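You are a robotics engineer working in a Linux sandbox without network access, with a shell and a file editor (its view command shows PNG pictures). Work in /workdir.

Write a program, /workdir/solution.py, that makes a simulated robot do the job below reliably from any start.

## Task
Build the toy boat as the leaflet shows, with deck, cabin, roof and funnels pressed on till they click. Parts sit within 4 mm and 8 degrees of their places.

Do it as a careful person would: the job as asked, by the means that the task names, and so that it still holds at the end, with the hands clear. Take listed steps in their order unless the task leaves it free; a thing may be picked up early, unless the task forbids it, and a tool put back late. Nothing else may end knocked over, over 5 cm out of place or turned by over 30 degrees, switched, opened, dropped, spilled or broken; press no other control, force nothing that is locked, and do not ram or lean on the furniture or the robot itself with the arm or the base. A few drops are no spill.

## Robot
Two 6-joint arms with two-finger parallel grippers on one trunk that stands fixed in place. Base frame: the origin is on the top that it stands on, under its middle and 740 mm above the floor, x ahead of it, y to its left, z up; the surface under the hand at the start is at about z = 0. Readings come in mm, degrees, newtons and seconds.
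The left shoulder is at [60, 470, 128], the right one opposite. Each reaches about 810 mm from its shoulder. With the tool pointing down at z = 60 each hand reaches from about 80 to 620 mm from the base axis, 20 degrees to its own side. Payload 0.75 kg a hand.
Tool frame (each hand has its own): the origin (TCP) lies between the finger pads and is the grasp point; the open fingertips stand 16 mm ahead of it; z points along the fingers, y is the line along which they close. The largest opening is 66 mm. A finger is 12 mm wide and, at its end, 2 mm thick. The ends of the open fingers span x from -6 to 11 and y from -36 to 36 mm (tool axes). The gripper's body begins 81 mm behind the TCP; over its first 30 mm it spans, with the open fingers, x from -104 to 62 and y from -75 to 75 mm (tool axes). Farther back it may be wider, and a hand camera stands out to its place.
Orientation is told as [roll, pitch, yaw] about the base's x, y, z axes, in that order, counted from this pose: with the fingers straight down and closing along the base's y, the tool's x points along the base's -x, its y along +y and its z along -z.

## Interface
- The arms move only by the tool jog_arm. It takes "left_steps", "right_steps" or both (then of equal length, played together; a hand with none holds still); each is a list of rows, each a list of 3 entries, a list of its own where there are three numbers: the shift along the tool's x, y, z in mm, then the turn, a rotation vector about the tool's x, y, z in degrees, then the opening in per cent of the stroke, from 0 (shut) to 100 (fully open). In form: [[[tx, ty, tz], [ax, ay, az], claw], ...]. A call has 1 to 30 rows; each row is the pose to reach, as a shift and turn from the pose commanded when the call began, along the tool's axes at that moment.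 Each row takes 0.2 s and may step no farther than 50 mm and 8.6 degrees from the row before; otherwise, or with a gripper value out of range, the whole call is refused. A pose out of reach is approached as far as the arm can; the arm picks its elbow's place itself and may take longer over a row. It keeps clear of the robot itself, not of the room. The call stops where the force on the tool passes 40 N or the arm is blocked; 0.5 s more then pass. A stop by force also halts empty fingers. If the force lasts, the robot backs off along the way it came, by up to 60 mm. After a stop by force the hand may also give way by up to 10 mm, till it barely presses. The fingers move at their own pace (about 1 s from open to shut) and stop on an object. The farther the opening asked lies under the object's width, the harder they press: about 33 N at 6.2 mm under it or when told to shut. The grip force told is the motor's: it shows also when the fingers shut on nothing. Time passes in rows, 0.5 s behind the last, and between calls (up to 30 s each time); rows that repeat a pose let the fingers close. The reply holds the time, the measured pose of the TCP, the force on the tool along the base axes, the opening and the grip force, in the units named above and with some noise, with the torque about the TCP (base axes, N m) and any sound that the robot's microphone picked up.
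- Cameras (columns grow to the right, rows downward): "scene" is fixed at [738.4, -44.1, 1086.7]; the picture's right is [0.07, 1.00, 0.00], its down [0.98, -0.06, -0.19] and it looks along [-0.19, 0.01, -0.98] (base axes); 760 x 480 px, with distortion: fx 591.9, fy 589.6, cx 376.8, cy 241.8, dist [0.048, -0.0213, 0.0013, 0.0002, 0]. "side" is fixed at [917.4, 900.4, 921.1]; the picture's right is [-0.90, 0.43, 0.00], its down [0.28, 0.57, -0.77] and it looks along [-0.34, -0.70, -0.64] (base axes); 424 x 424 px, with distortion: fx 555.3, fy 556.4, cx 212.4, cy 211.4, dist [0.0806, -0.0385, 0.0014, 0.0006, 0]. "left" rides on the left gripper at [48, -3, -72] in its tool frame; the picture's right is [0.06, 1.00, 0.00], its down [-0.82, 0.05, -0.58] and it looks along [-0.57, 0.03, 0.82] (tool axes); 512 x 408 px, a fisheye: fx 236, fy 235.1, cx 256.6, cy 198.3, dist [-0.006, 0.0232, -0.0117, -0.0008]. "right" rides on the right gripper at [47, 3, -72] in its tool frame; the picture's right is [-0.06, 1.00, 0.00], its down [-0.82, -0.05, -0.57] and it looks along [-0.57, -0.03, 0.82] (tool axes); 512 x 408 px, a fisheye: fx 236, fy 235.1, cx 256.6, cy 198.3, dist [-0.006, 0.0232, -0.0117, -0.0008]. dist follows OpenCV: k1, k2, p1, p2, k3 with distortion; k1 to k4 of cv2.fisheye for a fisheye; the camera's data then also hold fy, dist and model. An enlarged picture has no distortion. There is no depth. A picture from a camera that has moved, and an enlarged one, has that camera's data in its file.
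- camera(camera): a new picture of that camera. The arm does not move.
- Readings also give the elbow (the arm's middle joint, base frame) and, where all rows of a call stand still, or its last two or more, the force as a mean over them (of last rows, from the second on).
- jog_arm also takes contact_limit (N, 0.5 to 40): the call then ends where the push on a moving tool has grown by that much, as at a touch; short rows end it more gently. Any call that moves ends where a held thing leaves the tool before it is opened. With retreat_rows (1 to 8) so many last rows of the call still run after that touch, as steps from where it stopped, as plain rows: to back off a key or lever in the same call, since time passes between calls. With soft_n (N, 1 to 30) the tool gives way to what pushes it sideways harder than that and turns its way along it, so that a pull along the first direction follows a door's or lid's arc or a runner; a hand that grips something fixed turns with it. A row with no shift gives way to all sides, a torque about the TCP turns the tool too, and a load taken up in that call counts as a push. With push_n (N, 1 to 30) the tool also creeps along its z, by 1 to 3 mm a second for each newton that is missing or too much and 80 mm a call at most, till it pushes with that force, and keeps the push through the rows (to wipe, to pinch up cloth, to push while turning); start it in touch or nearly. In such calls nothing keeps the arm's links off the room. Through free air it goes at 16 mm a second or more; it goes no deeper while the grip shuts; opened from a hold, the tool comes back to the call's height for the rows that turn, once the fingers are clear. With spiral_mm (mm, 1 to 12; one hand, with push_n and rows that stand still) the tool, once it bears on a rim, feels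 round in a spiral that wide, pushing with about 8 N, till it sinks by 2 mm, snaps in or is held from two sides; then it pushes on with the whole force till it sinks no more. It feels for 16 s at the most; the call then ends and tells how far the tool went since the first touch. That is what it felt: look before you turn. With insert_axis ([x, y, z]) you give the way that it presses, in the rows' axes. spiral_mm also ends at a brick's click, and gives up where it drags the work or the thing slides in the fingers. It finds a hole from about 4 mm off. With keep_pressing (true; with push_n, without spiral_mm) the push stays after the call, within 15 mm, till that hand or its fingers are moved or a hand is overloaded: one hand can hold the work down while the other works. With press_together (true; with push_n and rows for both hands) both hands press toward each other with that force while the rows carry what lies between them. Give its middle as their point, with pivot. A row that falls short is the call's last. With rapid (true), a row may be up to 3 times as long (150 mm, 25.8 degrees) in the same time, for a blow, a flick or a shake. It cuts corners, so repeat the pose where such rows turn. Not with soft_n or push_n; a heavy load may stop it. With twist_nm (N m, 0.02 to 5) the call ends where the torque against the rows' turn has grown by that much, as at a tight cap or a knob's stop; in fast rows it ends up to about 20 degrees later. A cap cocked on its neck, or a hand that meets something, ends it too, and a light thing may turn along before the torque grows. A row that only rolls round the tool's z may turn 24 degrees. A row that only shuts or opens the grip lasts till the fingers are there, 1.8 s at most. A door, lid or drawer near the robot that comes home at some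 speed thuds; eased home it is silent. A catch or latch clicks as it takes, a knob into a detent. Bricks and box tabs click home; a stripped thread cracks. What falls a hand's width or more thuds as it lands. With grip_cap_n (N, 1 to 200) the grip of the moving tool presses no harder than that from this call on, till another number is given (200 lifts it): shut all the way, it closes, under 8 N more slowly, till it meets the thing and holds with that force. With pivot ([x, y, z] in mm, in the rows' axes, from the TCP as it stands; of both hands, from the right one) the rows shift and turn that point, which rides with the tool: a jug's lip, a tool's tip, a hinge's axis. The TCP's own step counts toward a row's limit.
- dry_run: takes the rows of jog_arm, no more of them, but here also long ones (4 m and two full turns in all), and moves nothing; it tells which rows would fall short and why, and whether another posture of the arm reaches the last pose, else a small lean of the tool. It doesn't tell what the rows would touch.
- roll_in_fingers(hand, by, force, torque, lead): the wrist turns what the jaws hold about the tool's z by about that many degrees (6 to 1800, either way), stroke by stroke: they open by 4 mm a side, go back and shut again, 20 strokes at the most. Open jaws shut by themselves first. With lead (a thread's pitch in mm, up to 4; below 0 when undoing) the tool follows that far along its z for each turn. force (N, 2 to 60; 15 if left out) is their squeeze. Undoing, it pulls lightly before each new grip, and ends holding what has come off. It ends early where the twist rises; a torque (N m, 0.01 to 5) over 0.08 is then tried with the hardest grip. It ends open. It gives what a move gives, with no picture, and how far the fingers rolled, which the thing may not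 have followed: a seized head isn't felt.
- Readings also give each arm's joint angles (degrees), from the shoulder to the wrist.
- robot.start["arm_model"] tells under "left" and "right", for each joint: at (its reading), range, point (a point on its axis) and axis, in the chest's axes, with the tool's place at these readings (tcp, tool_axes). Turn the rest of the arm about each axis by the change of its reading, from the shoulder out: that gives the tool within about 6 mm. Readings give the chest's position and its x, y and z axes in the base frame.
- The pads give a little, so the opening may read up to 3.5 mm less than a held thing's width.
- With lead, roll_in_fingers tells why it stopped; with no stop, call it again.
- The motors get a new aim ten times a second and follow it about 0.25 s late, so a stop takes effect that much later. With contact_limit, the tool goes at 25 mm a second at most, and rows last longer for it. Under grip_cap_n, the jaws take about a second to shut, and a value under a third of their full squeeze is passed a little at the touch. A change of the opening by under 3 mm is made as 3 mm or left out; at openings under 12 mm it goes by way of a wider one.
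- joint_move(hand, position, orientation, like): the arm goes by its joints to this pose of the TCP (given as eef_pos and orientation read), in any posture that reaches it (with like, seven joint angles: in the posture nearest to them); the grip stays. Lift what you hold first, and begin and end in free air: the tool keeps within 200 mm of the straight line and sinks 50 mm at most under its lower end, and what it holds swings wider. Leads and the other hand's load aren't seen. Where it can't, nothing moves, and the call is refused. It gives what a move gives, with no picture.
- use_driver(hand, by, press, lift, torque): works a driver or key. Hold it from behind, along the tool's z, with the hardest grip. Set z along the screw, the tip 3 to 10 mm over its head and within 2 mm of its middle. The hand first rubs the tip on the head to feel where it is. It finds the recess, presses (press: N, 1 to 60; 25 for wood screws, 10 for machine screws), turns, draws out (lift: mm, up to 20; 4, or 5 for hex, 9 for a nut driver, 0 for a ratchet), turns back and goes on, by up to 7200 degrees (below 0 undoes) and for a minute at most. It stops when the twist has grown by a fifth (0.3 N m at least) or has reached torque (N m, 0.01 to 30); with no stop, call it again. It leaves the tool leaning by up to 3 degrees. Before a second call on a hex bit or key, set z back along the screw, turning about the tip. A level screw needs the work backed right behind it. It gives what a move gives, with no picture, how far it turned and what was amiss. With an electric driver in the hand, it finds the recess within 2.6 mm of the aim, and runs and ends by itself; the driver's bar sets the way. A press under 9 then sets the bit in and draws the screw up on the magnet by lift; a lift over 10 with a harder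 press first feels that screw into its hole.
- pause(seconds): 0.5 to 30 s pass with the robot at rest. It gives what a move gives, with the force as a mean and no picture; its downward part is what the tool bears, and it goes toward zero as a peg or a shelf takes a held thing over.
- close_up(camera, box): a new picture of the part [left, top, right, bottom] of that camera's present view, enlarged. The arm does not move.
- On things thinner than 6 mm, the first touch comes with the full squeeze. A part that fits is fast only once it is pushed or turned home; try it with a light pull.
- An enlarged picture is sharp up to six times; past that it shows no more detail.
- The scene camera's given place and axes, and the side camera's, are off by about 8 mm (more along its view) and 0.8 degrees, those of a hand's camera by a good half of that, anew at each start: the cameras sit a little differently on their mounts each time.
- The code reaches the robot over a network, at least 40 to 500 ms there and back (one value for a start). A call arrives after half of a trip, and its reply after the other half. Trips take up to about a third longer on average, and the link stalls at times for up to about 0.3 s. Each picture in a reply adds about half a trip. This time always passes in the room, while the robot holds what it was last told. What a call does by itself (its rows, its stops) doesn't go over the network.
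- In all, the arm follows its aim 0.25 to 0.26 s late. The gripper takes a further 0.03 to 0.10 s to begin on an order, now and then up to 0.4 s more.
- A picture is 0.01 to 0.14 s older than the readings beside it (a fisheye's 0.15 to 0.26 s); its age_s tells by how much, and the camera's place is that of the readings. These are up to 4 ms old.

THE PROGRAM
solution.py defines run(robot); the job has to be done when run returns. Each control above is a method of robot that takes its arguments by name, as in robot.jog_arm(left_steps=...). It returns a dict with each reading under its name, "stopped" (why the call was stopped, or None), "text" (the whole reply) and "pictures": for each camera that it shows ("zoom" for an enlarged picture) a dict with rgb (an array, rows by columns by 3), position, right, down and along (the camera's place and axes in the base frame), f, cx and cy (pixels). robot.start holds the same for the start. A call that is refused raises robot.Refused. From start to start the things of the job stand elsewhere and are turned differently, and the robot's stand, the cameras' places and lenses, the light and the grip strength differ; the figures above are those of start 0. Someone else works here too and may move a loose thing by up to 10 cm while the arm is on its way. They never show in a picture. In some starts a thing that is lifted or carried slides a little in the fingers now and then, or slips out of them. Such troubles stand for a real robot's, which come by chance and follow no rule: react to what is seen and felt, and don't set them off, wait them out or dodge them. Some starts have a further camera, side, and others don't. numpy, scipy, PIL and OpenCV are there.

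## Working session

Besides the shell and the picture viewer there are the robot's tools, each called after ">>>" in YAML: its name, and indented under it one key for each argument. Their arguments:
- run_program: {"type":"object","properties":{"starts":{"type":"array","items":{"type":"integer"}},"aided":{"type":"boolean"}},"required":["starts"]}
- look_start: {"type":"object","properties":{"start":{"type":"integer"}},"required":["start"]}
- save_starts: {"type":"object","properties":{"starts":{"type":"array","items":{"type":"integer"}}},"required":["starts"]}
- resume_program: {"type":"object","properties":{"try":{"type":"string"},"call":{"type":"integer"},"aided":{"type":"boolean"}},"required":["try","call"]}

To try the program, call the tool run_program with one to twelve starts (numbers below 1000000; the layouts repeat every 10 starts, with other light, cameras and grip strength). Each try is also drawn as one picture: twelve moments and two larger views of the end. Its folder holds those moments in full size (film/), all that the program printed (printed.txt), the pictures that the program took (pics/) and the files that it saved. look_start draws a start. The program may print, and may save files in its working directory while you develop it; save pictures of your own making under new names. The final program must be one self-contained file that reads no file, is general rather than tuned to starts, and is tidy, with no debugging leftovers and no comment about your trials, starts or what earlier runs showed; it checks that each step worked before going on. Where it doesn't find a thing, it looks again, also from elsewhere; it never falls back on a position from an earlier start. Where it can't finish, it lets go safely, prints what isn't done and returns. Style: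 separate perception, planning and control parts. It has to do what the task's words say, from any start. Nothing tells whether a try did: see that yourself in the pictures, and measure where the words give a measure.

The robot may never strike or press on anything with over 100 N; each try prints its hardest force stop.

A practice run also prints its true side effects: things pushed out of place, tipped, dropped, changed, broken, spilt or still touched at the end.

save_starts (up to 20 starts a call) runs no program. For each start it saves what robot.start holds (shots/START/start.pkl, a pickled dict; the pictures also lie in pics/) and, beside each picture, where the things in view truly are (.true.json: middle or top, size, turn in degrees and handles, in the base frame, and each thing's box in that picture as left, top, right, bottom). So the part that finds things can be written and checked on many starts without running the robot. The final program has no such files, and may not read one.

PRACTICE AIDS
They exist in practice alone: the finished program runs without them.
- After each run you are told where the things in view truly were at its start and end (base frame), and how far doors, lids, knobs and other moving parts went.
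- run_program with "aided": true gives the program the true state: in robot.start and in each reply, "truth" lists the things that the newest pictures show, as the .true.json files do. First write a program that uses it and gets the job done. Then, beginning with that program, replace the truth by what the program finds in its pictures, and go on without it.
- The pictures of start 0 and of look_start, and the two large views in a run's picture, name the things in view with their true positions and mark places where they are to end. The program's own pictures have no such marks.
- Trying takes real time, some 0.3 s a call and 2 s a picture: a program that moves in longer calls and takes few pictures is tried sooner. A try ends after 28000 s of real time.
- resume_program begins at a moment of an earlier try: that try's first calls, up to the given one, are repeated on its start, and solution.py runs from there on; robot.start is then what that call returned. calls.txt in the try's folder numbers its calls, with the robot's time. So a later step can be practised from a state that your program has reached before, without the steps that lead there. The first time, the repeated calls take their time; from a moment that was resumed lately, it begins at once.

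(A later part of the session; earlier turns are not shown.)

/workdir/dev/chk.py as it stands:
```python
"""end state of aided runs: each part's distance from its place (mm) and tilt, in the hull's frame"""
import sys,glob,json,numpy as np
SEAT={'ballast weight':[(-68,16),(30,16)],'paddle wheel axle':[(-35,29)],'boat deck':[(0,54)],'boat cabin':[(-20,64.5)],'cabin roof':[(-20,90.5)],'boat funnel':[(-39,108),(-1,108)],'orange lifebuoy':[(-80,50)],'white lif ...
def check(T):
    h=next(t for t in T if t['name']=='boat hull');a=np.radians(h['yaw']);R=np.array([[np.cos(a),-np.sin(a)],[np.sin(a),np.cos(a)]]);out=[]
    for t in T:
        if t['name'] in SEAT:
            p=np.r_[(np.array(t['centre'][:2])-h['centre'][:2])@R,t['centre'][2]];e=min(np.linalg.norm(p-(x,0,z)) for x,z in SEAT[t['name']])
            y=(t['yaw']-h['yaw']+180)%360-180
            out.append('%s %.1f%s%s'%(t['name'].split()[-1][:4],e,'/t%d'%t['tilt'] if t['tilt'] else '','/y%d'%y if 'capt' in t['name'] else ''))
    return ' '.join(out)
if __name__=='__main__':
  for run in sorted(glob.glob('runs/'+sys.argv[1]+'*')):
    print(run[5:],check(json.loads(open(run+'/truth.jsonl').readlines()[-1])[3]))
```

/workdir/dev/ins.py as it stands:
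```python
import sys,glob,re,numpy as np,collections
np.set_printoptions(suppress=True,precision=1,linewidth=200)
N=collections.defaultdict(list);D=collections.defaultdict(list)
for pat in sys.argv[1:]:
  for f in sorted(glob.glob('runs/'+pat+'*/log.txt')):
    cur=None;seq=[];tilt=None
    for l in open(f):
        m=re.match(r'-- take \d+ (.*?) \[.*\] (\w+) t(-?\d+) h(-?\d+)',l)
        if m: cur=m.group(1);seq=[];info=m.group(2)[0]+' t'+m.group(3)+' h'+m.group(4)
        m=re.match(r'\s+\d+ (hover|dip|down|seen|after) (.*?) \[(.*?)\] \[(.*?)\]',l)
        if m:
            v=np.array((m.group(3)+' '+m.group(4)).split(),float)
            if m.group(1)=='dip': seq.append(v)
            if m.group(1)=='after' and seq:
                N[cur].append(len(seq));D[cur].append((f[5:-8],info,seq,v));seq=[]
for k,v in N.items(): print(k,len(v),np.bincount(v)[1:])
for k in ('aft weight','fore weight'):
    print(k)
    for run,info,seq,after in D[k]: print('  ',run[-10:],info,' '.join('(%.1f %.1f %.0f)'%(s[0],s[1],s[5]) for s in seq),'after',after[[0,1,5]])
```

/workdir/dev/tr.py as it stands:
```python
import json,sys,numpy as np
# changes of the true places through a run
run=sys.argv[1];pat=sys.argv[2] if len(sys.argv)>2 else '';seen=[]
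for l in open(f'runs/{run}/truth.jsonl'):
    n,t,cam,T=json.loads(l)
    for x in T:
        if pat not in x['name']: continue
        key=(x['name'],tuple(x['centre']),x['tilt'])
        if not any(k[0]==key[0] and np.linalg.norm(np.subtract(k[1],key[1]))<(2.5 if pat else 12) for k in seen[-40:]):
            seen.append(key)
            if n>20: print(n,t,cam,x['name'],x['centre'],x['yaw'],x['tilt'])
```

>>> run_program:
  starts: [60,61,62,63,64,65,66,67,68,69]
  aided: true

```text
start 60: the program ran to its end; ended at 979 s after 555 calls; force stops 0; side effects: none; picture: runs/036_start60/film.png
truly, at the start (base frame, mm): boat hull middle [494.0, -88.0, 20.0], turned 85.0 degrees; ballast weight middle [594.0, -323.0, 15.0], turned 175.0 degrees; ballast weight middle [598.0, -274.0, 15.0], turned 175.0 degrees; paddle wheel axle middle [477.0, -285.0, 31.0], turned 175.0 degrees; boat mast middle [412.0, 262.0, 51.0], turned 97.0 degrees; toy captain middle [467.0, 268.0, 25.0], turned 97.0 degrees; orange lifebuoy middle [530.0, 268.0, 9.0], turned 97.0 degrees; white lifebuoy middle [594.0, 275.0, 9.0], turned 97.0 degrees; boat deck middle [498.0, -394.0, 22.0], turned 175.0 degrees; boat cabin middle [599.0, 168.0, 24.0], turned 97.0 degrees; cabin roof middle [520.0, 159.0, 15.0], turned 97.0 degrees; boat funnel middle [429.0, 123.0, 22.0], turned 97.0 degrees; boat funnel middle [422.0, 180.0, 22.0], turned 97.0 degrees; boat leaflet middle [196.0, 156.0, 133.0], turned 87.0 degrees; small red t-shirt middle [204.0, -254.0, 11.0], its own corners (two of the hem, then the upper outer ends) [[95.0, -281.0, 12.0], [95.0, -207.0, 8.0], [174.0, -188.0, 9.0], [176.0, -319.0, 11.0]], the middle of its top edge [92.0, -259.0, 8.0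], 27% lying open; cabin parts tray middle [510.0, 203.0, 9.0], turned 97.0 degrees
truly, at the end (base frame, mm): boat hull middle [387.0, -31.0, 20.0], turned 126.0 degrees; ballast weight middle [370.0, -6.0, 16.0], turned -54.0 degrees; ballast weight middle [428.0, -85.0, 16.0], turned 126.0 degrees; paddle wheel axle middle [409.0, -58.0, 29.0], turned -144.0 degrees; boat mast middle [342.0, 29.0, 92.0], turned 67.0 degrees; toy captain middle [363.0, 2.0, 66.0], turned 127.0 degrees; orange lifebuoy middle [435.0, -95.0, 50.0], turned 156.0 degrees; white lifebuoy middle [435.0, -96.0, 60.0], turned 114.0 degrees; boat deck middle [387.0, -31.0, 54.0], turned 126.0 degrees; boat cabin middle [399.0, -47.0, 65.0], turned 126.0 degrees; cabin roof middle [399.0, -47.0, 90.0], turned 126.0 degrees; boat funnel middle [387.0, -31.0, 108.0], turned 82.0 degrees; boat funnel middle [411.0, -63.0, 108.0], turned 51.0 degrees; deck parts tray middle [507.0, -342.0, 7.0], turned 85.0 degrees; small red t-shirt middle [204.0, -254.0, 11.0], its own corners (two of the hem, then the upper outer ends) [[95.0, -281.0, 12.0], [95.0, -207.0, 8.0], [174.0, -188.0, 9.0], [176.0, -319.0, 11.0]], the middle of its top edge [92.0, -259.0, 8.0], 27% lying open; cabin parts tray middle [510.0, 203.0, 9.0], turned 97.0 degrees
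554 The boat is built.
555 t 953.3 real 1329 cpu 118

start 61: the program ran to its end; ended at 1183 s after 634 calls; force stops 0; side effects: none; picture: runs/036_start61/film.png
truly, at the start (base frame, mm): boat hull middle [479.0, -74.0, 20.0], turned 115.0 degrees; ballast weight middle [602.0, -302.0, 15.0], turned -170.0 degrees; ballast weight middle [594.0, -252.0, 15.0], turned -170.0 degrees; paddle wheel axle middle [479.0, -294.0, 31.0], turned -170.0 degrees; boat mast middle [397.0, 260.0, 51.0], turned 95.0 degrees; toy captain middle [452.0, 265.0, 25.0], turned 95.0 degrees; orange lifebuoy middle [515.0, 262.0, 9.0], turned 95.0 degrees; white lifebuoy middle [579.0, 267.0, 9.0], turned 95.0 degrees; boat deck middle [527.0, -394.0, 22.0], turned -170.0 degrees; boat cabin middle [581.0, 160.0, 24.0], turned 95.0 degrees; cabin roof middle [501.0, 154.0, 15.0], turned 95.0 degrees; boat funnel middle [408.0, 121.0, 22.0], turned 95.0 degrees; boat funnel middle [404.0, 179.0, 22.0], turned 95.0 degrees; boat leaflet middle [193.0, 72.0, 133.0], turned 89.0 degrees; small red t-shirt middle [204.0, -254.0, 11.0], its own corners (two of the hem, then the upper outer ends) [[95.0, -281.0, 12.0], [95.0, -207.0, 8.0], [174.0, -188.0, 9.0], [176.0, -319.0, 11.0]], the middle of its top edge [92.0, -259.0, 8.0], 27% lying open; cabin parts tray middle [492.0, 198.0, 9.0], turned 95.0 degrees
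truly, at the end (base frame, mm): boat hull middle [394.0, -28.0, 20.0], turned 126.0 degrees; ballast weight middle [433.0, -83.0, 16.0], turned 126.0 degrees; ballast weight middle [377.0, -2.0, 16.0], turned -54.0 degrees; paddle wheel axle middle [414.0, -56.0, 29.0], turned -145.0 degrees; boat mast middle [351.0, 33.0, 92.0], turned 65.0 degrees; toy captain middle [370.0, 6.0, 66.0], turned 125.0 degrees; orange lifebuoy middle [442.0, -93.0, 50.0], turned 125.0 degrees; white lifebuoy middle [441.0, -93.0, 60.0], turned 94.0 degrees; boat deck middle [394.0, -28.0, 54.0], turned 126.0 degrees; boat cabin middle [406.0, -44.0, 65.0], turned 126.0 degrees; cabin roof middle [406.0, -44.0, 91.0], turned 125.0 degrees; boat funnel middle [417.0, -60.0, 108.0], turned 110.0 degrees; boat funnel middle [394.0, -27.0, 108.0], turned 35.0 degrees; deck parts tray middle [523.0, -342.0, 7.0], turned 100.0 degrees; small red t-shirt middle [204.0, -254.0, 11.0], its own corners (two of the hem, then the upper outer ends) [[95.0, -281.0, 12.0], [95.0, -207.0, 8.0], [174.0, -188.0, 9.0], [176.0, -319.0, 11.0]], the middle of its top edge [92.0, -259.0, 8.0], 27% lying open; cabin parts tray middle [492.0, 198.0, 9.0], turned 95.0 degrees
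633 The boat is built.
634 t 1161.3 real 1562 cpu 132

start 62: the program ran to its end; ended at 1009 s after 593 calls; force stops 0; side effects: none; picture: runs/036_start62/film.png
truly, at the start (base frame, mm): boat hull middle [480.0, -78.0, 20.0], turned 77.0 degrees; ballast weight middle [605.0, -308.0, 15.0], turned 175.0 degrees; ballast weight middle [609.0, -258.0, 15.0], turned 175.0 degrees; paddle wheel axle middle [488.0, -268.0, 31.0], turned 175.0 degrees; boat mast middle [418.0, 259.0, 51.0], turned 88.0 degrees; toy captain middle [473.0, 257.0, 25.0], turned 88.0 degrees; orange lifebuoy middle [536.0, 248.0, 9.0], turned 88.0 degrees; white lifebuoy middle [600.0, 246.0, 9.0], turned 88.0 degrees; boat deck middle [508.0, -377.0, 22.0], turned 175.0 degrees; boat cabin middle [590.0, 139.0, 24.0], turned 88.0 degrees; cabin roof middle [510.0, 141.0, 15.0], turned 88.0 degrees; boat funnel middle [414.0, 119.0, 22.0], turned 88.0 degrees; boat funnel middle [416.0, 177.0, 22.0], turned 88.0 degrees; boat leaflet middle [193.0, 76.0, 133.0], turned 99.0 degrees; cabin parts tray middle [506.0, 186.0, 9.0], turned 88.0 degrees; small red t-shirt middle [204.0, -254.0, 11.0], its own corners (two of the hem, then the upper outer ends) [[95.0, -281.0, 12.0], [95.0, -207.0, 8.0], [174.0, -188.0, 9.0], [176.0, -319.0, 11.0]], the middle of its top edge [92.0, -259.0, 8.0], 27% lying open
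truly, at the end (base frame, mm): boat hull middle [398.0, -25.0, 20.0], turned 125.0 degrees; ballast weight middle [381.0, 0.0, 16.0], turned -54.0 degrees; ballast weight middle [438.0, -80.0, 16.0], turned 125.0 degrees; paddle wheel axle middle [418.0, -54.0, 29.0], turned -145.0 degrees; boat mast middle [355.0, 37.0, 92.0], turned 66.0 degrees; toy captain middle [375.0, 10.0, 66.0], turned 169.0 degrees; orange lifebuoy middle [444.0, -90.0, 50.0], turned 142.0 degrees; white lifebuoy middle [444.0, -91.0, 60.0], turned 99.0 degrees; boat deck middle [398.0, -24.0, 54.0], turned 125.0 degrees; boat cabin middle [409.0, -41.0, 65.0], turned 125.0 degrees; cabin roof middle [409.0, -41.0, 91.0], turned 125.0 degrees; boat funnel middle [421.0, -57.0, 108.0], turned 111.0 degrees; boat funnel middle [398.0, -24.0, 108.0], turned 35.0 degrees; deck parts tray middle [518.0, -326.0, 7.0], turned 85.0 degrees; small red t-shirt middle [204.0, -254.0, 11.0], its own corners (two of the hem, then the upper outer ends) [[95.0, -281.0, 12.0], [95.0, -207.0, 8.0], [174.0, -188.0, 9.0], [176.0, -319.0, 11.0]], the middle of its top edge [92.0, -259.0, 8.0], 27% lying open; cabin parts tray middle [506.0, 186.0, 9.0], turned 88.0 degrees
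592 The boat is built.
593 t 988.0 real 1365 cpu 118

start 63: the program ran to its end; ended at 1104 s after 608 calls; force stops 0; side effects: none; picture: runs/036_start63/film.png
truly, at the start (base frame, mm): boat hull middle [481.0, -47.0, 20.0], turned 89.0 degrees; ballast weight middle [611.0, -302.0, 15.0], turned 174.0 degrees; ballast weight middle [617.0, -252.0, 15.0], turned 174.0 degrees; paddle wheel axle middle [495.0, -260.0, 31.0], turned 174.0 degrees; boat mast middle [429.0, 258.0, 51.0], turned 92.0 degrees; toy captain middle [484.0, 261.0, 25.0], turned 92.0 degrees; orange lifebuoy middle [547.0, 255.0, 9.0], turned 92.0 degrees; white lifebuoy middle [611.0, 258.0, 9.0], turned 92.0 degrees; boat deck middle [513.0, -369.0, 22.0], turned 174.0 degrees; boat cabin middle [609.0, 151.0, 24.0], turned 92.0 degrees; cabin roof middle [529.0, 147.0, 15.0], turned 92.0 degrees; boat funnel middle [435.0, 118.0, 22.0], turned 92.0 degrees; boat funnel middle [432.0, 176.0, 22.0], turned 92.0 degrees; boat leaflet middle [198.0, 119.0, 133.0], turned 89.0 degrees; cabin parts tray middle [522.0, 192.0, 9.0], turned 92.0 degrees; small red t-shirt middle [204.0, -254.0, 11.0], its own corners (two of the hem, then the upper outer ends) [[95.0, -281.0, 12.0], [95.0, -207.0, 8.0], [174.0, -188.0, 9.0], [176.0, -319.0, 11.0]], the middle of its top edge [92.0, -259.0, 8.0], 27% lying open
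truly, at the end (base frame, mm): boat hull middle [396.0, -28.0, 20.0], turned 124.0 degrees; ballast weight middle [380.0, -4.0, 16.0], turned -56.0 degrees; ballast weight middle [435.0, -84.0, 16.0], turned 125.0 degrees; paddle wheel axle middle [416.0, -57.0, 29.0], turned -146.0 degrees; boat mast middle [353.0, 34.0, 92.0], turned 65.0 degrees; toy captain middle [373.0, 7.0, 66.0], turned 125.0 degrees; orange lifebuoy middle [443.0, -94.0, 50.0], turned 155.0 degrees; white lifebuoy middle [442.0, -95.0, 60.0], turned 110.0 degrees; boat deck middle [396.0, -28.0, 54.0], turned 124.0 degrees; boat cabin middle [407.0, -45.0, 65.0], turned 124.0 degrees; cabin roof middle [407.0, -45.0, 91.0], turned 124.0 degrees; boat funnel middle [418.0, -61.0, 108.0], turned 110.0 degrees; boat funnel middle [396.0, -28.0, 108.0], turned 35.0 degrees; deck parts tray middle [524.0, -318.0, 7.0], turned 84.0 degrees; small red t-shirt middle [204.0, -254.0, 11.0], its own corners (two of the hem, then the upper outer ends) [[95.0, -281.0, 12.0], [95.0, -207.0, 8.0], [174.0, -188.0, 9.0], [176.0, -319.0, 11.0]], the middle of its top edge [92.0, -259.0, 8.0], 27% lying open; cabin parts tray middle [522.0, 192.0, 9.0], turned 92.0 degrees
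607 The boat is built.
608 t 1085.7 real 1437 cpu 110

start 64: the program ran to its end; ended at 993 s after 561 calls; force stops 0; side effects: none; picture: runs/036_start64/film.png
truly, at the start (base frame, mm): boat hull middle [485.0, -66.0, 20.0], turned 123.0 degrees; ballast weight middle [600.0, -328.0, 15.0], turned 170.0 degrees; ballast weight middle [608.0, -279.0, 15.0], turned 170.0 degrees; paddle wheel axle middle [486.0, -280.0, 31.0], turned 170.0 degrees; boat mast middle [405.0, 258.0, 51.0], turned 91.0 degrees; toy captain middle [460.0, 258.0, 25.0], turned 91.0 degrees; orange lifebuoy middle [523.0, 251.0, 9.0], turned 91.0 degrees; white lifebuoy middle [587.0, 251.0, 9.0], turned 91.0 degrees; boat deck middle [498.0, -390.0, 22.0], turned 170.0 degrees; boat cabin middle [581.0, 144.0, 24.0], turned 91.0 degrees; cabin roof middle [501.0, 144.0, 15.0], turned 91.0 degrees; boat funnel middle [406.0, 118.0, 22.0], turned 91.0 degrees; boat funnel middle [406.0, 176.0, 22.0], turned 91.0 degrees; boat leaflet middle [198.0, 104.0, 133.0], turned 88.0 degrees; small red t-shirt middle [204.0, -254.0, 11.0], its own corners (two of the hem, then the upper outer ends) [[95.0, -281.0, 12.0], [95.0, -207.0, 8.0], [174.0, -188.0, 9.0], [176.0, -319.0, 11.0]], the middle of its top edge [92.0, -259.0, 8.0], 27% lying open; cabin parts tray middle [496.0, 189.0, 9.0], turned 91.0 degrees
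truly, at the end (base frame, mm): boat hull middle [397.0, -28.0, 20.0], turned 125.0 degrees; ballast weight middle [436.0, -83.0, 16.0], turned 124.0 degrees; ballast weight middle [381.0, -3.0, 16.0], turned -55.0 degrees; paddle wheel axle middle [417.0, -57.0, 29.0], turned -145.0 degrees; boat mast middle [354.0, 34.0, 92.0], turned 65.0 degrees; toy captain middle [373.0, 7.0, 66.0], turned 125.0 degrees; orange lifebuoy middle [443.0, -93.0, 50.0], turned 23.0 degrees; white lifebuoy middle [443.0, -93.0, 60.0], turned 139.0 degrees; boat deck middle [397.0, -28.0, 54.0], turned 125.0 degrees; boat cabin middle [408.0, -44.0, 65.0], turned 125.0 degrees; cabin roof middle [408.0, -44.0, 91.0], turned 125.0 degrees; boat funnel middle [420.0, -61.0, 108.0], turned 109.0 degrees; boat funnel middle [397.0, -28.0, 108.0], turned 34.0 degrees; deck parts tray middle [512.0, -340.0, 7.0], turned 80.0 degrees; small red t-shirt middle [204.0, -254.0, 11.0], its own corners (two of the hem, then the upper outer ends) [[95.0, -281.0, 12.0], [95.0, -207.0, 8.0], [174.0, -188.0, 9.0], [176.0, -319.0, 11.0]], the middle of its top edge [92.0, -259.0, 8.0], 27% lying open; cabin parts tray middle [496.0, 189.0, 9.0], turned 91.0 degrees
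560 The boat is built.
561 t 974.5 real 1309 cpu 109

start 65: the program ran to its end; ended at 1254 s after 673 calls; force stops 0; side effects: none; picture: runs/036_start65/film.png
truly, at the start (base frame, mm): boat hull middle [445.0, -101.0, 20.0], turned 111.0 degrees; ballast weight middle [598.0, -337.0, 15.0], turned 174.0 degrees; ballast weight middle [603.0, -288.0, 15.0], turned 174.0 degrees; paddle wheel axle middle [482.0, -296.0, 31.0], turned 174.0 degrees; boat mast middle [414.0, 257.0, 51.0], turned 91.0 degrees; toy captain middle [469.0, 258.0, 25.0], turned 91.0 degrees; orange lifebuoy middle [532.0, 252.0, 9.0], turned 91.0 degrees; white lifebuoy middle [596.0, 253.0, 9.0], turned 91.0 degrees; boat deck middle [500.0, -405.0, 22.0], turned 174.0 degrees; boat cabin middle [591.0, 146.0, 24.0], turned 91.0 degrees; cabin roof middle [511.0, 144.0, 15.0], turned 91.0 degrees; boat funnel middle [416.0, 117.0, 22.0], turned 91.0 degrees; boat funnel middle [415.0, 175.0, 22.0], turned 91.0 degrees; boat leaflet middle [188.0, 75.0, 133.0], turned 92.0 degrees; cabin parts tray middle [505.0, 189.0, 9.0], turned 91.0 degrees; small red t-shirt middle [204.0, -254.0, 11.0], its own corners (two of the hem, then the upper outer ends) [[95.0, -281.0, 12.0], [95.0, -207.0, 8.0], [174.0, -188.0, 9.0], [176.0, -319.0, 11.0]], the middle of its top edge [92.0, -259.0, 8.0], 27% lying open
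truly, at the end (base frame, mm): boat hull middle [403.0, -27.0, 20.0], turned 127.0 degrees; ballast weight middle [446.0, -81.0, 16.0], turned -53.0 degrees; ballast weight middle [386.0, -3.0, 16.0], turned -52.0 degrees; paddle wheel axle middle [425.0, -53.0, 29.0], turned -143.0 degrees; boat mast middle [357.0, 33.0, 92.0], turned 67.0 degrees; toy captain middle [378.0, 5.0, 66.0], turned 128.0 degrees; orange lifebuoy middle [452.0, -90.0, 50.0], turned -174.0 degrees; white lifebuoy middle [454.0, -90.0, 60.0], turned 22.0 degrees; boat deck middle [403.0, -27.0, 54.0], turned 127.0 degrees; boat cabin middle [415.0, -42.0, 65.0], turned 128.0 degrees; cabin roof middle [415.0, -42.0, 91.0], turned 128.0 degrees; boat funnel middle [403.0, -27.0, 108.0], turned 83.0 degrees; boat funnel middle [428.0, -58.0, 108.0], turned 23.0 degrees; deck parts tray middle [511.0, -354.0, 7.0], turned 84.0 degrees; small red t-shirt middle [204.0, -254.0, 11.0], its own corners (two of the hem, then the upper outer ends) [[95.0, -281.0, 12.0], [95.0, -207.0, 8.0], [174.0, -188.0, 9.0], [176.0, -319.0, 11.0]], the middle of its top edge [92.0, -259.0, 8.0], 27% lying open; cabin parts tray middle [505.0, 189.0, 9.0], turned 91.0 degrees
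584 Trouble: the captain does not sit right
672 The boat is built.
673 t 1232.8 real 1644 cpu 130

start 66: the program ran to its end; ended at 1109 s after 551 calls; force stops 0; side effects: none; picture: runs/036_start66/film.png
truly, at the start (base frame, mm): boat hull middle [463.0, -84.0, 20.0], turned 120.0 degrees; ballast weight middle [596.0, -336.0, 15.0], turned 172.0 degrees; ballast weight middle [603.0, -286.0, 15.0], turned 172.0 degrees; paddle wheel axle middle [481.0, -291.0, 31.0], turned 172.0 degrees; boat mast middle [424.0, 268.0, 51.0], turned 94.0 degrees; toy captain middle [478.0, 272.0, 25.0], turned 94.0 degrees; orange lifebuoy middle [542.0, 268.0, 9.0], turned 94.0 degrees; white lifebuoy middle [606.0, 272.0, 9.0], turned 94.0 degrees; boat deck middle [496.0, -401.0, 22.0], turned 172.0 degrees; boat cabin middle [606.0, 165.0, 24.0], turned 94.0 degrees; cabin roof middle [526.0, 160.0, 15.0], turned 94.0 degrees; boat funnel middle [433.0, 129.0, 22.0], turned 94.0 degrees; boat funnel middle [429.0, 187.0, 22.0], turned 94.0 degrees; boat leaflet middle [190.0, 73.0, 133.0], turned 83.0 degrees; small red t-shirt middle [204.0, -254.0, 11.0], its own corners (two of the hem, then the upper outer ends) [[95.0, -281.0, 12.0], [95.0, -207.0, 8.0], [174.0, -188.0, 9.0], [176.0, -319.0, 11.0]], the middle of its top edge [92.0, -259.0, 8.0], 27% lying open; cabin parts tray middle [518.0, 204.0, 9.0], turned 94.0 degrees
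truly, at the end (base frame, mm): boat hull middle [390.0, -30.0, 20.0], turned 125.0 degrees; ballast weight middle [374.0, -5.0, 16.0], turned -56.0 degrees; ballast weight middle [429.0, -85.0, 16.0], turned 125.0 degrees; paddle wheel axle middle [411.0, -58.0, 29.0], turned -145.0 degrees; boat mast middle [348.0, 33.0, 92.0], turned 63.0 degrees; toy captain middle [366.0, 4.0, 66.0], turned 122.0 degrees; orange lifebuoy middle [437.0, -96.0, 50.0], turned 63.0 degrees; white lifebuoy middle [435.0, -96.0, 60.0], turned -105.0 degrees; boat deck middle [390.0, -30.0, 54.0], turned 124.0 degrees; boat cabin middle [402.0, -46.0, 65.0], turned 124.0 degrees; cabin roof middle [402.0, -46.0, 91.0], turned 124.0 degrees; boat funnel middle [413.0, -63.0, 108.0], turned 109.0 degrees; boat funnel middle [391.0, -30.0, 108.0], turned 33.0 degrees; deck parts tray middle [508.0, -350.0, 7.0], turned 82.0 degrees; small red t-shirt middle [204.0, -254.0, 11.0], its own corners (two of the hem, then the upper outer ends) [[95.0, -281.0, 12.0], [95.0, -207.0, 8.0], [174.0, -188.0, 9.0], [176.0, -319.0, 11.0]], the middle of its top edge [92.0, -259.0, 8.0], 27% lying open; cabin parts tray middle [518.0, 204.0, 9.0], turned 94.0 degrees
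72 Trouble: the white buoy is not where it was
550 The boat is built.
551 t 1081.9 real 1447 cpu 120

start 67: the program ran to its end; ended at 1022 s after 586 calls; force stops 0; side effects: none; picture: runs/036_start67/film.png
truly, at the start (base frame, mm): boat hull middle [477.0, -72.0, 20.0], turned 101.0 degrees; ballast weight middle [600.0, -336.0, 15.0], turned 176.0 degrees; ballast weight middle [604.0, -286.0, 15.0], turned 176.0 degrees; paddle wheel axle middle [483.0, -298.0, 31.0], turned 176.0 degrees; boat mast middle [409.0, 257.0, 51.0], turned 92.0 degrees; toy captain middle [464.0, 259.0, 25.0], turned 92.0 degrees; orange lifebuoy middle [527.0, 253.0, 9.0], turned 92.0 degrees; white lifebuoy middle [591.0, 256.0, 9.0], turned 92.0 degrees; boat deck middle [504.0, -407.0, 22.0], turned 176.0 degrees; boat cabin middle [588.0, 149.0, 24.0], turned 92.0 degrees; cabin roof middle [508.0, 146.0, 15.0], turned 92.0 degrees; boat funnel middle [414.0, 117.0, 22.0], turned 92.0 degrees; boat funnel middle [412.0, 175.0, 22.0], turned 92.0 degrees; boat leaflet middle [186.0, 145.0, 133.0], turned 81.0 degrees; small red t-shirt middle [204.0, -254.0, 11.0], its own corners (two of the hem, then the upper outer ends) [[95.0, -281.0, 12.0], [95.0, -207.0, 8.0], [174.0, -188.0, 9.0], [176.0, -319.0, 11.0]], the middle of its top edge [92.0, -259.0, 8.0], 27% lying open; cabin parts tray middle [502.0, 190.0, 9.0], turned 92.0 degrees
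truly, at the end (base frame, mm): boat hull middle [402.0, -31.0, 20.0], turned 125.0 degrees; ballast weight middle [442.0, -86.0, 16.0], turned 124.0 degrees; ballast weight middle [385.0, -7.0, 16.0], turned -56.0 degrees; paddle wheel axle middle [423.0, -59.0, 29.0], turned -145.0 degrees; boat mast middle [359.0, 31.0, 92.0], turned 68.0 degrees; toy captain middle [379.0, 4.0, 66.0], turned 125.0 degrees; orange lifebuoy middle [449.0, -97.0, 50.0], turned -143.0 degrees; white lifebuoy middle [449.0, -97.0, 60.0], turned 79.0 degrees; boat deck middle [402.0, -31.0, 54.0], turned 125.0 degrees; boat cabin middle [414.0, -47.0, 65.0], turned 125.0 degrees; cabin roof middle [414.0, -47.0, 91.0], turned 125.0 degrees; boat funnel middle [425.0, -64.0, 108.0], turned 125.0 degrees; boat funnel middle [402.0, -31.0, 108.0], turned 35.0 degrees; deck parts tray middle [513.0, -355.0, 7.0], turned 86.0 degrees; small red t-shirt middle [204.0, -254.0, 11.0], its own corners (two of the hem, then the upper outer ends) [[95.0, -281.0, 12.0], [95.0, -207.0, 8.0], [174.0, -188.0, 9.0], [176.0, -319.0, 11.0]], the middle of its top edge [92.0, -259.0, 8.0], 27% lying open; cabin parts tray middle [502.0, 190.0, 9.0], turned 92.0 degrees
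585 The boat is built.
586 t 998.3 real 1381 cpu 116

start 68: the program ran to its end; ended at 1040 s after 543 calls; force stops 0; side effects: none; picture: runs/036_start68/film.png
truly, at the start (base frame, mm): boat hull middle [459.0, -77.0, 20.0], turned 87.0 degrees; ballast weight middle [584.0, -327.0, 15.0], turned 168.0 degrees; ballast weight middle [594.0, -278.0, 15.0], turned 168.0 degrees; paddle wheel axle middle [472.0, -275.0, 31.0], turned 168.0 degrees; boat mast middle [421.0, 266.0, 51.0], turned 86.0 degrees; toy captain middle [476.0, 262.0, 25.0], turned 86.0 degrees; orange lifebuoy middle [538.0, 250.0, 9.0], turned 86.0 degrees; white lifebuoy middle [602.0, 246.0, 9.0], turned 86.0 degrees; boat deck middle [480.0, -386.0, 22.0], turned 168.0 degrees; boat cabin middle [588.0, 139.0, 24.0], turned 86.0 degrees; cabin roof middle [508.0, 145.0, 15.0], turned 86.0 degrees; boat funnel middle [411.0, 126.0, 22.0], turned 86.0 degrees; boat funnel middle [415.0, 184.0, 22.0], turned 86.0 degrees; boat leaflet middle [178.0, 130.0, 133.0], turned 86.0 degrees; cabin parts tray middle [506.0, 190.0, 9.0], turned 86.0 degrees; small red t-shirt middle [204.0, -254.0, 11.0], its own corners (two of the hem, then the upper outer ends) [[95.0, -281.0, 12.0], [95.0, -207.0, 8.0], [174.0, -188.0, 9.0], [176.0, -319.0, 11.0]], the middle of its top edge [92.0, -259.0, 8.0], 27% lying open
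truly, at the end (base frame, mm): boat hull middle [398.0, -25.0, 20.0], turned 123.0 degrees; ballast weight middle [436.0, -83.0, 16.0], turned -58.0 degrees; ballast weight middle [383.0, -1.0, 16.0], turned -57.0 degrees; paddle wheel axle middle [418.0, -55.0, 29.0], turned -147.0 degrees; boat mast middle [358.0, 38.0, 92.0], turned 62.0 degrees; toy captain middle [376.0, 9.0, 66.0], turned 122.0 degrees; orange lifebuoy middle [443.0, -92.0, 50.0], turned -160.0 degrees; white lifebuoy middle [442.0, -93.0, 60.0], turned 142.0 degrees; boat deck middle [398.0, -25.0, 54.0], turned 123.0 degrees; boat cabin middle [409.0, -42.0, 65.0], turned 123.0 degrees; cabin roof middle [409.0, -42.0, 91.0], turned 123.0 degrees; boat funnel middle [398.0, -25.0, 108.0], turned 78.0 degrees; boat funnel middle [420.0, -59.0, 108.0], turned 63.0 degrees; deck parts tray middle [496.0, -336.0, 7.0], turned 78.0 degrees; small red t-shirt middle [204.0, -254.0, 11.0], its own corners (two of the hem, then the upper outer ends) [[95.0, -281.0, 12.0], [95.0, -207.0, 8.0], [174.0, -188.0, 9.0], [176.0, -319.0, 11.0]], the middle of its top edge [92.0, -259.0, 8.0], 27% lying open; cabin parts tray middle [506.0, 190.0, 9.0], turned 86.0 degrees
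542 The boat is built.
543 t 1016.9 real 1325 cpu 112

start 69: the program ran to its end; ended at 1151 s after 694 calls; force stops 0; side effects: none; picture: runs/036_start69/film.png
truly, at the start (base frame, mm): boat hull middle [484.0, -39.0, 20.0], turned 85.0 degrees; ballast weight middle [612.0, -339.0, 15.0], turned 175.0 degrees; ballast weight middle [616.0, -289.0, 15.0], turned 175.0 degrees; paddle wheel axle middle [495.0, -300.0, 31.0], turned 175.0 degrees; boat mast middle [395.0, 268.0, 51.0], turned 94.0 degrees; toy captain middle [450.0, 271.0, 25.0], turned 94.0 degrees; orange lifebuoy middle [513.0, 267.0, 9.0], turned 94.0 degrees; white lifebuoy middle [577.0, 272.0, 9.0], turned 94.0 degrees; boat deck middle [516.0, -409.0, 22.0], turned 175.0 degrees; boat cabin middle [577.0, 164.0, 24.0], turned 94.0 degrees; cabin roof middle [497.0, 159.0, 15.0], turned 94.0 degrees; boat funnel middle [404.0, 128.0, 22.0], turned 94.0 degrees; boat funnel middle [400.0, 186.0, 22.0], turned 94.0 degrees; boat leaflet middle [196.0, 136.0, 133.0], turned 88.0 degrees; small red t-shirt middle [204.0, -254.0, 11.0], its own corners (two of the hem, then the upper outer ends) [[95.0, -281.0, 12.0], [95.0, -207.0, 8.0], [174.0, -188.0, 9.0], [176.0, -319.0, 11.0]], the middle of its top edge [92.0, -259.0, 8.0], 27% lying open; cabin parts tray middle [489.0, 204.0, 9.0], turned 94.0 degrees
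truly, at the end (base frame, mm): boat hull middle [392.0, -32.0, 20.0], turned 125.0 degrees; ballast weight middle [375.0, -8.0, 16.0], turned -55.0 degrees; ballast weight middle [430.0, -87.0, 16.0], turned 126.0 degrees; paddle wheel axle middle [413.0, -61.0, 29.0], turned -145.0 degrees; boat mast middle [348.0, 29.0, 92.0], turned 67.0 degrees; toy captain middle [368.0, 0.0, 66.0], turned 125.0 degrees; orange lifebuoy middle [438.0, -98.0, 50.0], turned 26.0 degrees; white lifebuoy middle [438.0, -98.0, 60.0], turned 125.0 degrees; boat deck middle [392.0, -32.0, 54.0], turned 125.0 degrees; boat cabin middle [403.0, -49.0, 65.0], turned 125.0 degrees; cabin roof middle [403.0, -49.0, 91.0], turned 125.0 degrees; boat funnel middle [415.0, -65.0, 108.0], turned 110.0 degrees; boat funnel middle [392.0, -32.0, 108.0], turned 20.0 degrees; deck parts tray middle [525.0, -358.0, 7.0], turned 85.0 degrees; small red t-shirt middle [204.0, -254.0, 11.0], its own corners (two of the hem, then the upper outer ends) [[95.0, -281.0, 12.0], [95.0, -207.0, 8.0], [174.0, -188.0, 9.0], [176.0, -319.0, 11.0]], the middle of its top edge [92.0, -259.0, 8.0], 27% lying open; cabin parts tray middle [489.0, 204.0, 9.0], turned 94.0 degrees
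25 Trouble: the orange buoy is not where it was
693 The boat is built.
694 t 1128.0 real 1589 cpu 159
```

```bash
cd /workdir; python dev/chk.py 036; python dev/ins.py 036 | head -12; for r in 62 65; do awk '/-- take .* captain/{f=1} /-- take .* mast/{exit} f' runs/036_start$r/log.txt | grep -v "trim\| hull m\| deck m" | cut -c1-140; python dev/tr.py 036_start$r captain; done
```

```text
036_start60 weig 1.0 weig 1.4 axle 1.9/t11 mast 1.5 capt 1.2/y1 life 1.2 life 1.0 deck 0.0 cabi 0.6 roof 0.6 funn 1.0 funn 1.2
036_start61 weig 1.0 weig 1.8 axle 0.7/t11 mast 1.7 capt 0.7/y-1 life 1.0 life 0.3 deck 0.0 cabi 0.6 roof 0.6 funn 0.5 funn 1.9
036_start62 weig 0.5 weig 1.2 axle 0.3/t11 mast 0.6 capt 1.2/y44 life 0.5 life 0.5 deck 1.0 cabi 0.8 roof 0.8 funn 0.6 funn 1.9
036_start63 weig 1.2 weig 1.0 axle 0.4/t11 mast 1.1 capt 0.5/y1 life 2.3 life 1.4 deck 0.0 cabi 0.7 roof 0.7 funn 0.7 funn 1.0
036_start64 weig 0.7 weig 1.3 axle 0.3/t11 mast 0.6 capt 0.6/y0 life 0.5 life 0.5 deck 0.0 cabi 0.8 roof 0.8 funn 1.2 funn 1.0
036_start65 weig 2.1 weig 1.1 axle 2.2/t11 mast 0.7 capt 1.6/y1 life 1.2 life 3.0 deck 0.0 cabi 1.1 roof 1.1 funn 1.0 funn 1.5
036_start66 weig 1.3 weig 0.7 axle 1.1/t11 mast 1.8 capt 0.4/y-3 life 1.2 life 1.0 deck 0.0 cabi 0.8 roof 0.8 funn 1.2 funn 0.9
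036_start67 weig 1.2 weig 0.6 axle 1.1/t11 mast 0.6 capt 1.2/y0 life 1.2 life 1.2 deck 0.0 cabi 0.8 roof 0.8 funn 1.2 funn 1.0
036_start68 weig 1.4 weig 1.8 axle 1.1/t11 mast 1.6 capt 1.5/y-1 life 1.4 life 1.0 deck 0.0 cabi 0.6 roof 0.6 funn 1.0 funn 1.5
036_start69 weig 0.6 weig 1.2 axle 1.0/t11 mast 1.3 capt 2.4/y0 life 0.5 life 0.5 deck 0.0 cabi 0.9 roof 0.9 funn 1.2 funn 1.0
aft weight 10 [4 4 1 0 0 1]
fore weight 10 [4 0 1 3 0 1 0 1]
axle 10 [10]
deck 10 [9 1]
cabin 10 [9 1]
roof 10 [9 1]
aft funnel 10 [10]
fore funnel 10 [8 2]
orange buoy 10 [9 1]
white buoy 10 [10]
captain 11 [10  1]
mast 10 [10]
-- take 513 captain [476.3 251.8   3.8] left t29 h-122 cost0 open31
     see 516 left captain m0.75 c0.35 s0.88 [ 4.   0.4 -0.9] [-0.2 -0.1  0. ]
     see 518 left captain m0.72 c0.31 s0.87 [ 0.  -0.  -0.2] [0.1 0.  0. ]
     see 520 left captain m0.63 c0.22 s0.86 [-0.3  0.2 -0.7] [0.2 0.3 0. ]
     see 520 left captain wide m0.63 c0.22 s0.86 [-0.4  0.2 -0.7] [0.2 0.4 0. ]
   held 16.2
     see 527 left captain m0.78 c0.13 s0.72 [-1.3  1.4 -1.3] [ 0.6 -0.2 -0. ]
     see 529 left captain m0.70 c0.19 s0.73 [-0.1 -0.8  0.5] [-0.1  1.   0. ]
   529 hover captain [-0.3 -0.5 12.7] [0.2 0.7 0.2] F [ 0.9 -0.9  1.9] w 16.2
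   530 dip captain [ 0.9 -0.6  6.9] [0.1 0.  0.2] F [-1.4  2.1  4.9] w 16.2
   531 down captain [ 0.6 -0.6 -0.7] [-0.2 -0.2 -0.4] F [ 1.3 -0.6  4.3] w 16.2
   532 down captain [ 0.8 -0.6 -0.8] [0.  0.1 0.2] F [ 4.4 -6.3  3. ] w 16.2
     see 533 left captain m0.71 c0.11 s0.60 [-0.8  0.2 -0.1] [-0.2  0.6 -0. ]
   533 seen captain [-1.2  1.  -0.7] [-0.1  0.2  0.6] F [ 4.4 -6.3  3. ] w 16.2
     see 537 left captain m0.72 c0.28 s0.73 [ 0.2  0.2 -0.1] [0.8 0.8 0. ]
     see 538 left captain m0.68 c0.20 s0.73 [ 1.5 -0.1 -1.9] [-0.2 -0.4  0. ]
   538 after captain [ 1.8  0.  -2. ] [ 0.5  0.  44. ] F [-0.5  1.2 -3.3] w 31.3
     see 539 left captain m0.80 c0.35 s0.74 [-0.5  0.5 -0.3] [0.8 1.9 0. ]
     see 540 left captain m0.68 c0.18 s0.73 [ 1.3 -0.6 -0.3] [-0.3 -1.  -0. ]
   540 after captain [ 0.6 -0.  -0.5] [ 0.5  0.9 -0. ] F [-0.5  1.2 -3.3] w 31.3
== checkpoint call 545 t 923.2 real 1226 cpu 95
527 898.1 left toy captain [375.0, 3.0, 100.0] 170.0 1
529 901.2 left toy captain [376.0, 7.0, 79.0] 169.0 1
533 907.8 left toy captain [375.0, 8.0, 66.0] 169.0 2
-- take 554 captain [470.4 253.5   3.6] left t25 h-118 cost0 open31
     see 557 left captain m0.80 c0.48 s0.90 [-0.   0.4  1.4] [-0.  0. -0.]
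     see 559 left captain m0.78 c0.46 s0.90 [0.  0.1 0. ] [0.  0.1 0. ]
     see 561 left captain m0.70 c0.29 s0.87 [ 0.4 -0.2  0. ] [-0.3 -0.5 -0. ]
   held 16.2
     see 570 left captain m0.80 c0.27 s0.75 [-0.3  0.5 -1.2] [-0.3 -0.5  0. ]
     see 572 left captain m0.72 c0.20 s0.76 [ 0.3 -0.5  0.6] [ 0.1  0.3 -0. ]
   573 hover captain [-1.   0.3 14.1] [0.1 0.5 0.6] F [-0.7  2.8  0.6] w 16.2
   574 dip captain [1.5 0.7 1.6] [ 0.1 -0.7  0.6] F [-4.2  5.6 -1.3] w 16.2
   575 down captain [1.3 0.4 0.6] [ 0.  -0.4  0.1] F [ 3.7 -5.2  0.6] w 16.2
   576 down captain [ 0.2  0.9 -0.3] [0.2 0.  0.3] F [ 2.9 -2.  12.4] w 16.2
     see 577 left captain m0.73 c0.14 s0.63 [-0.  -0.4  0.1] [-0.5  0.2  0. ]
   577 seen captain [-1.1  0.4  0.1] [-0.2  0.2  0.1] F [ 2.9 -2.  12.4] w 16.2
     see 581 left captain m0.77 c0.23 s0.76 [-0.4  0.1  0.1] [0.3 0.8 0. ]
     see 582 left captain m0.68 c0.16 s0.75 [ 0.5 -0.1 -0.7] [-0.1 -0.3 -0. ]
   582 after captain [-0.2  0.1 -0.3] [  0.1   0.6 -18. ] F [-0.5  0.6 -3.5] w 31.2
     see 583 left captain m0.86 c0.35 s0.77 [-1.3  0.6 -0.4] [0.6 1.4 0. ]
     see 584 left captain m0.72 c0.17 s0.76 [ 0.7 -0.2 -0.6] [-0.1 -0.5 -0. ]
   584 after captain [-0.8  0.4 -0.7] [  0.3   0.8 -18. ] F [-0.5  0.6 -3.5] w 31.2
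## 584 Trouble: the captain does not sit right
== checkpoint call 589 t 1103.6 real 1429 cpu 103
-- take 589 captain [380.7   4.2  43.9] left t24 h-86 cost3 open31
     see 592 left captain m0.82 c0.36 s0.80 [-0.8 -0.1  1.7] [-0.1  0.8 -0. ]
     see 594 left captain m0.77 c0.29 s0.79 [ 0.4 -0.1  0.3] [ 0. -0.  0.]
     see 596 left captain m0.71 c0.20 s0.73 [0.6 0.1 0. ] [ 0.  -0.4  0. ]
   held 16.2
     see 602 left captain m0.80 c0.35 s0.75 [-1.1  0.5 -1. ] [0.1 0.3 0. ]
     see 604 left captain m0.74 c0.26 s0.74 [ 0.2 -0.3  0.5] [0.1 0.5 0. ]
   609 hover captain [-0.1 -0.1 11.8] [0.4 0.6 0.1] F [ 1.6 -3.6 -0.4] w 16.2
   610 dip captain [-0.4  0.6  7.2] [0.6 0.3 0.2] F [ 1.8 -0.4  2.5] w 16.2
   611 dip captain [-0.4  0.7  4. ] [0.5 0.1 0.2] F [ 0.2 -0.3  1.1] w 16.2
   612 down captain [0.6 0.9 1.6] [ 0.1 -0.1  0.1] F [ 2.7 -2.   1.3] w 16.2
   613 down captain [-0.9  0.5  0.2] [0.  0.2 0.1] F [-0.7 -1.1  5.8] w 16.2
     see 614 left captain m0.73 c0.25 s0.63 [-0.8 -0.1 -0.2] [-0.2  0.5  0. ]
   614 seen captain [-1.5  0.1 -0. ] [-0.2  0.4 -0.1] F [-0.7 -1.1  5.8] w 16.2
     see 618 left captain m0.78 c0.10 s0.76 [-0.8  0.3  0.2] [0.4 0.7 0. ]
     see 619 left captain m0.70 c0.07 s0.74 [ 0.7 -0.1 -0.6] [-0.  -0.7 -0. ]
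   619 after captain [-0.4  0.2 -0.2] [ 0.3  0.2 -0. ] F [-0.4  1.2 -2.9] w 31.2
== checkpoint call 624 t 1165.8 real 1511 cpu 108
570 1071.5 left toy captain [381.0, 5.0, 99.0] 108.0 2
572 1074.7 left toy captain [381.0, 7.0, 79.0] 108.0 1
577 1086.6 left toy captain [381.0, 6.0, 66.0] 108.0 2
604 1128.4 left toy captain [378.0, 7.0, 79.0] 127.0 1
649 1217.6 left toy captain [378.0, 5.0, 66.0] 128.0 0
```

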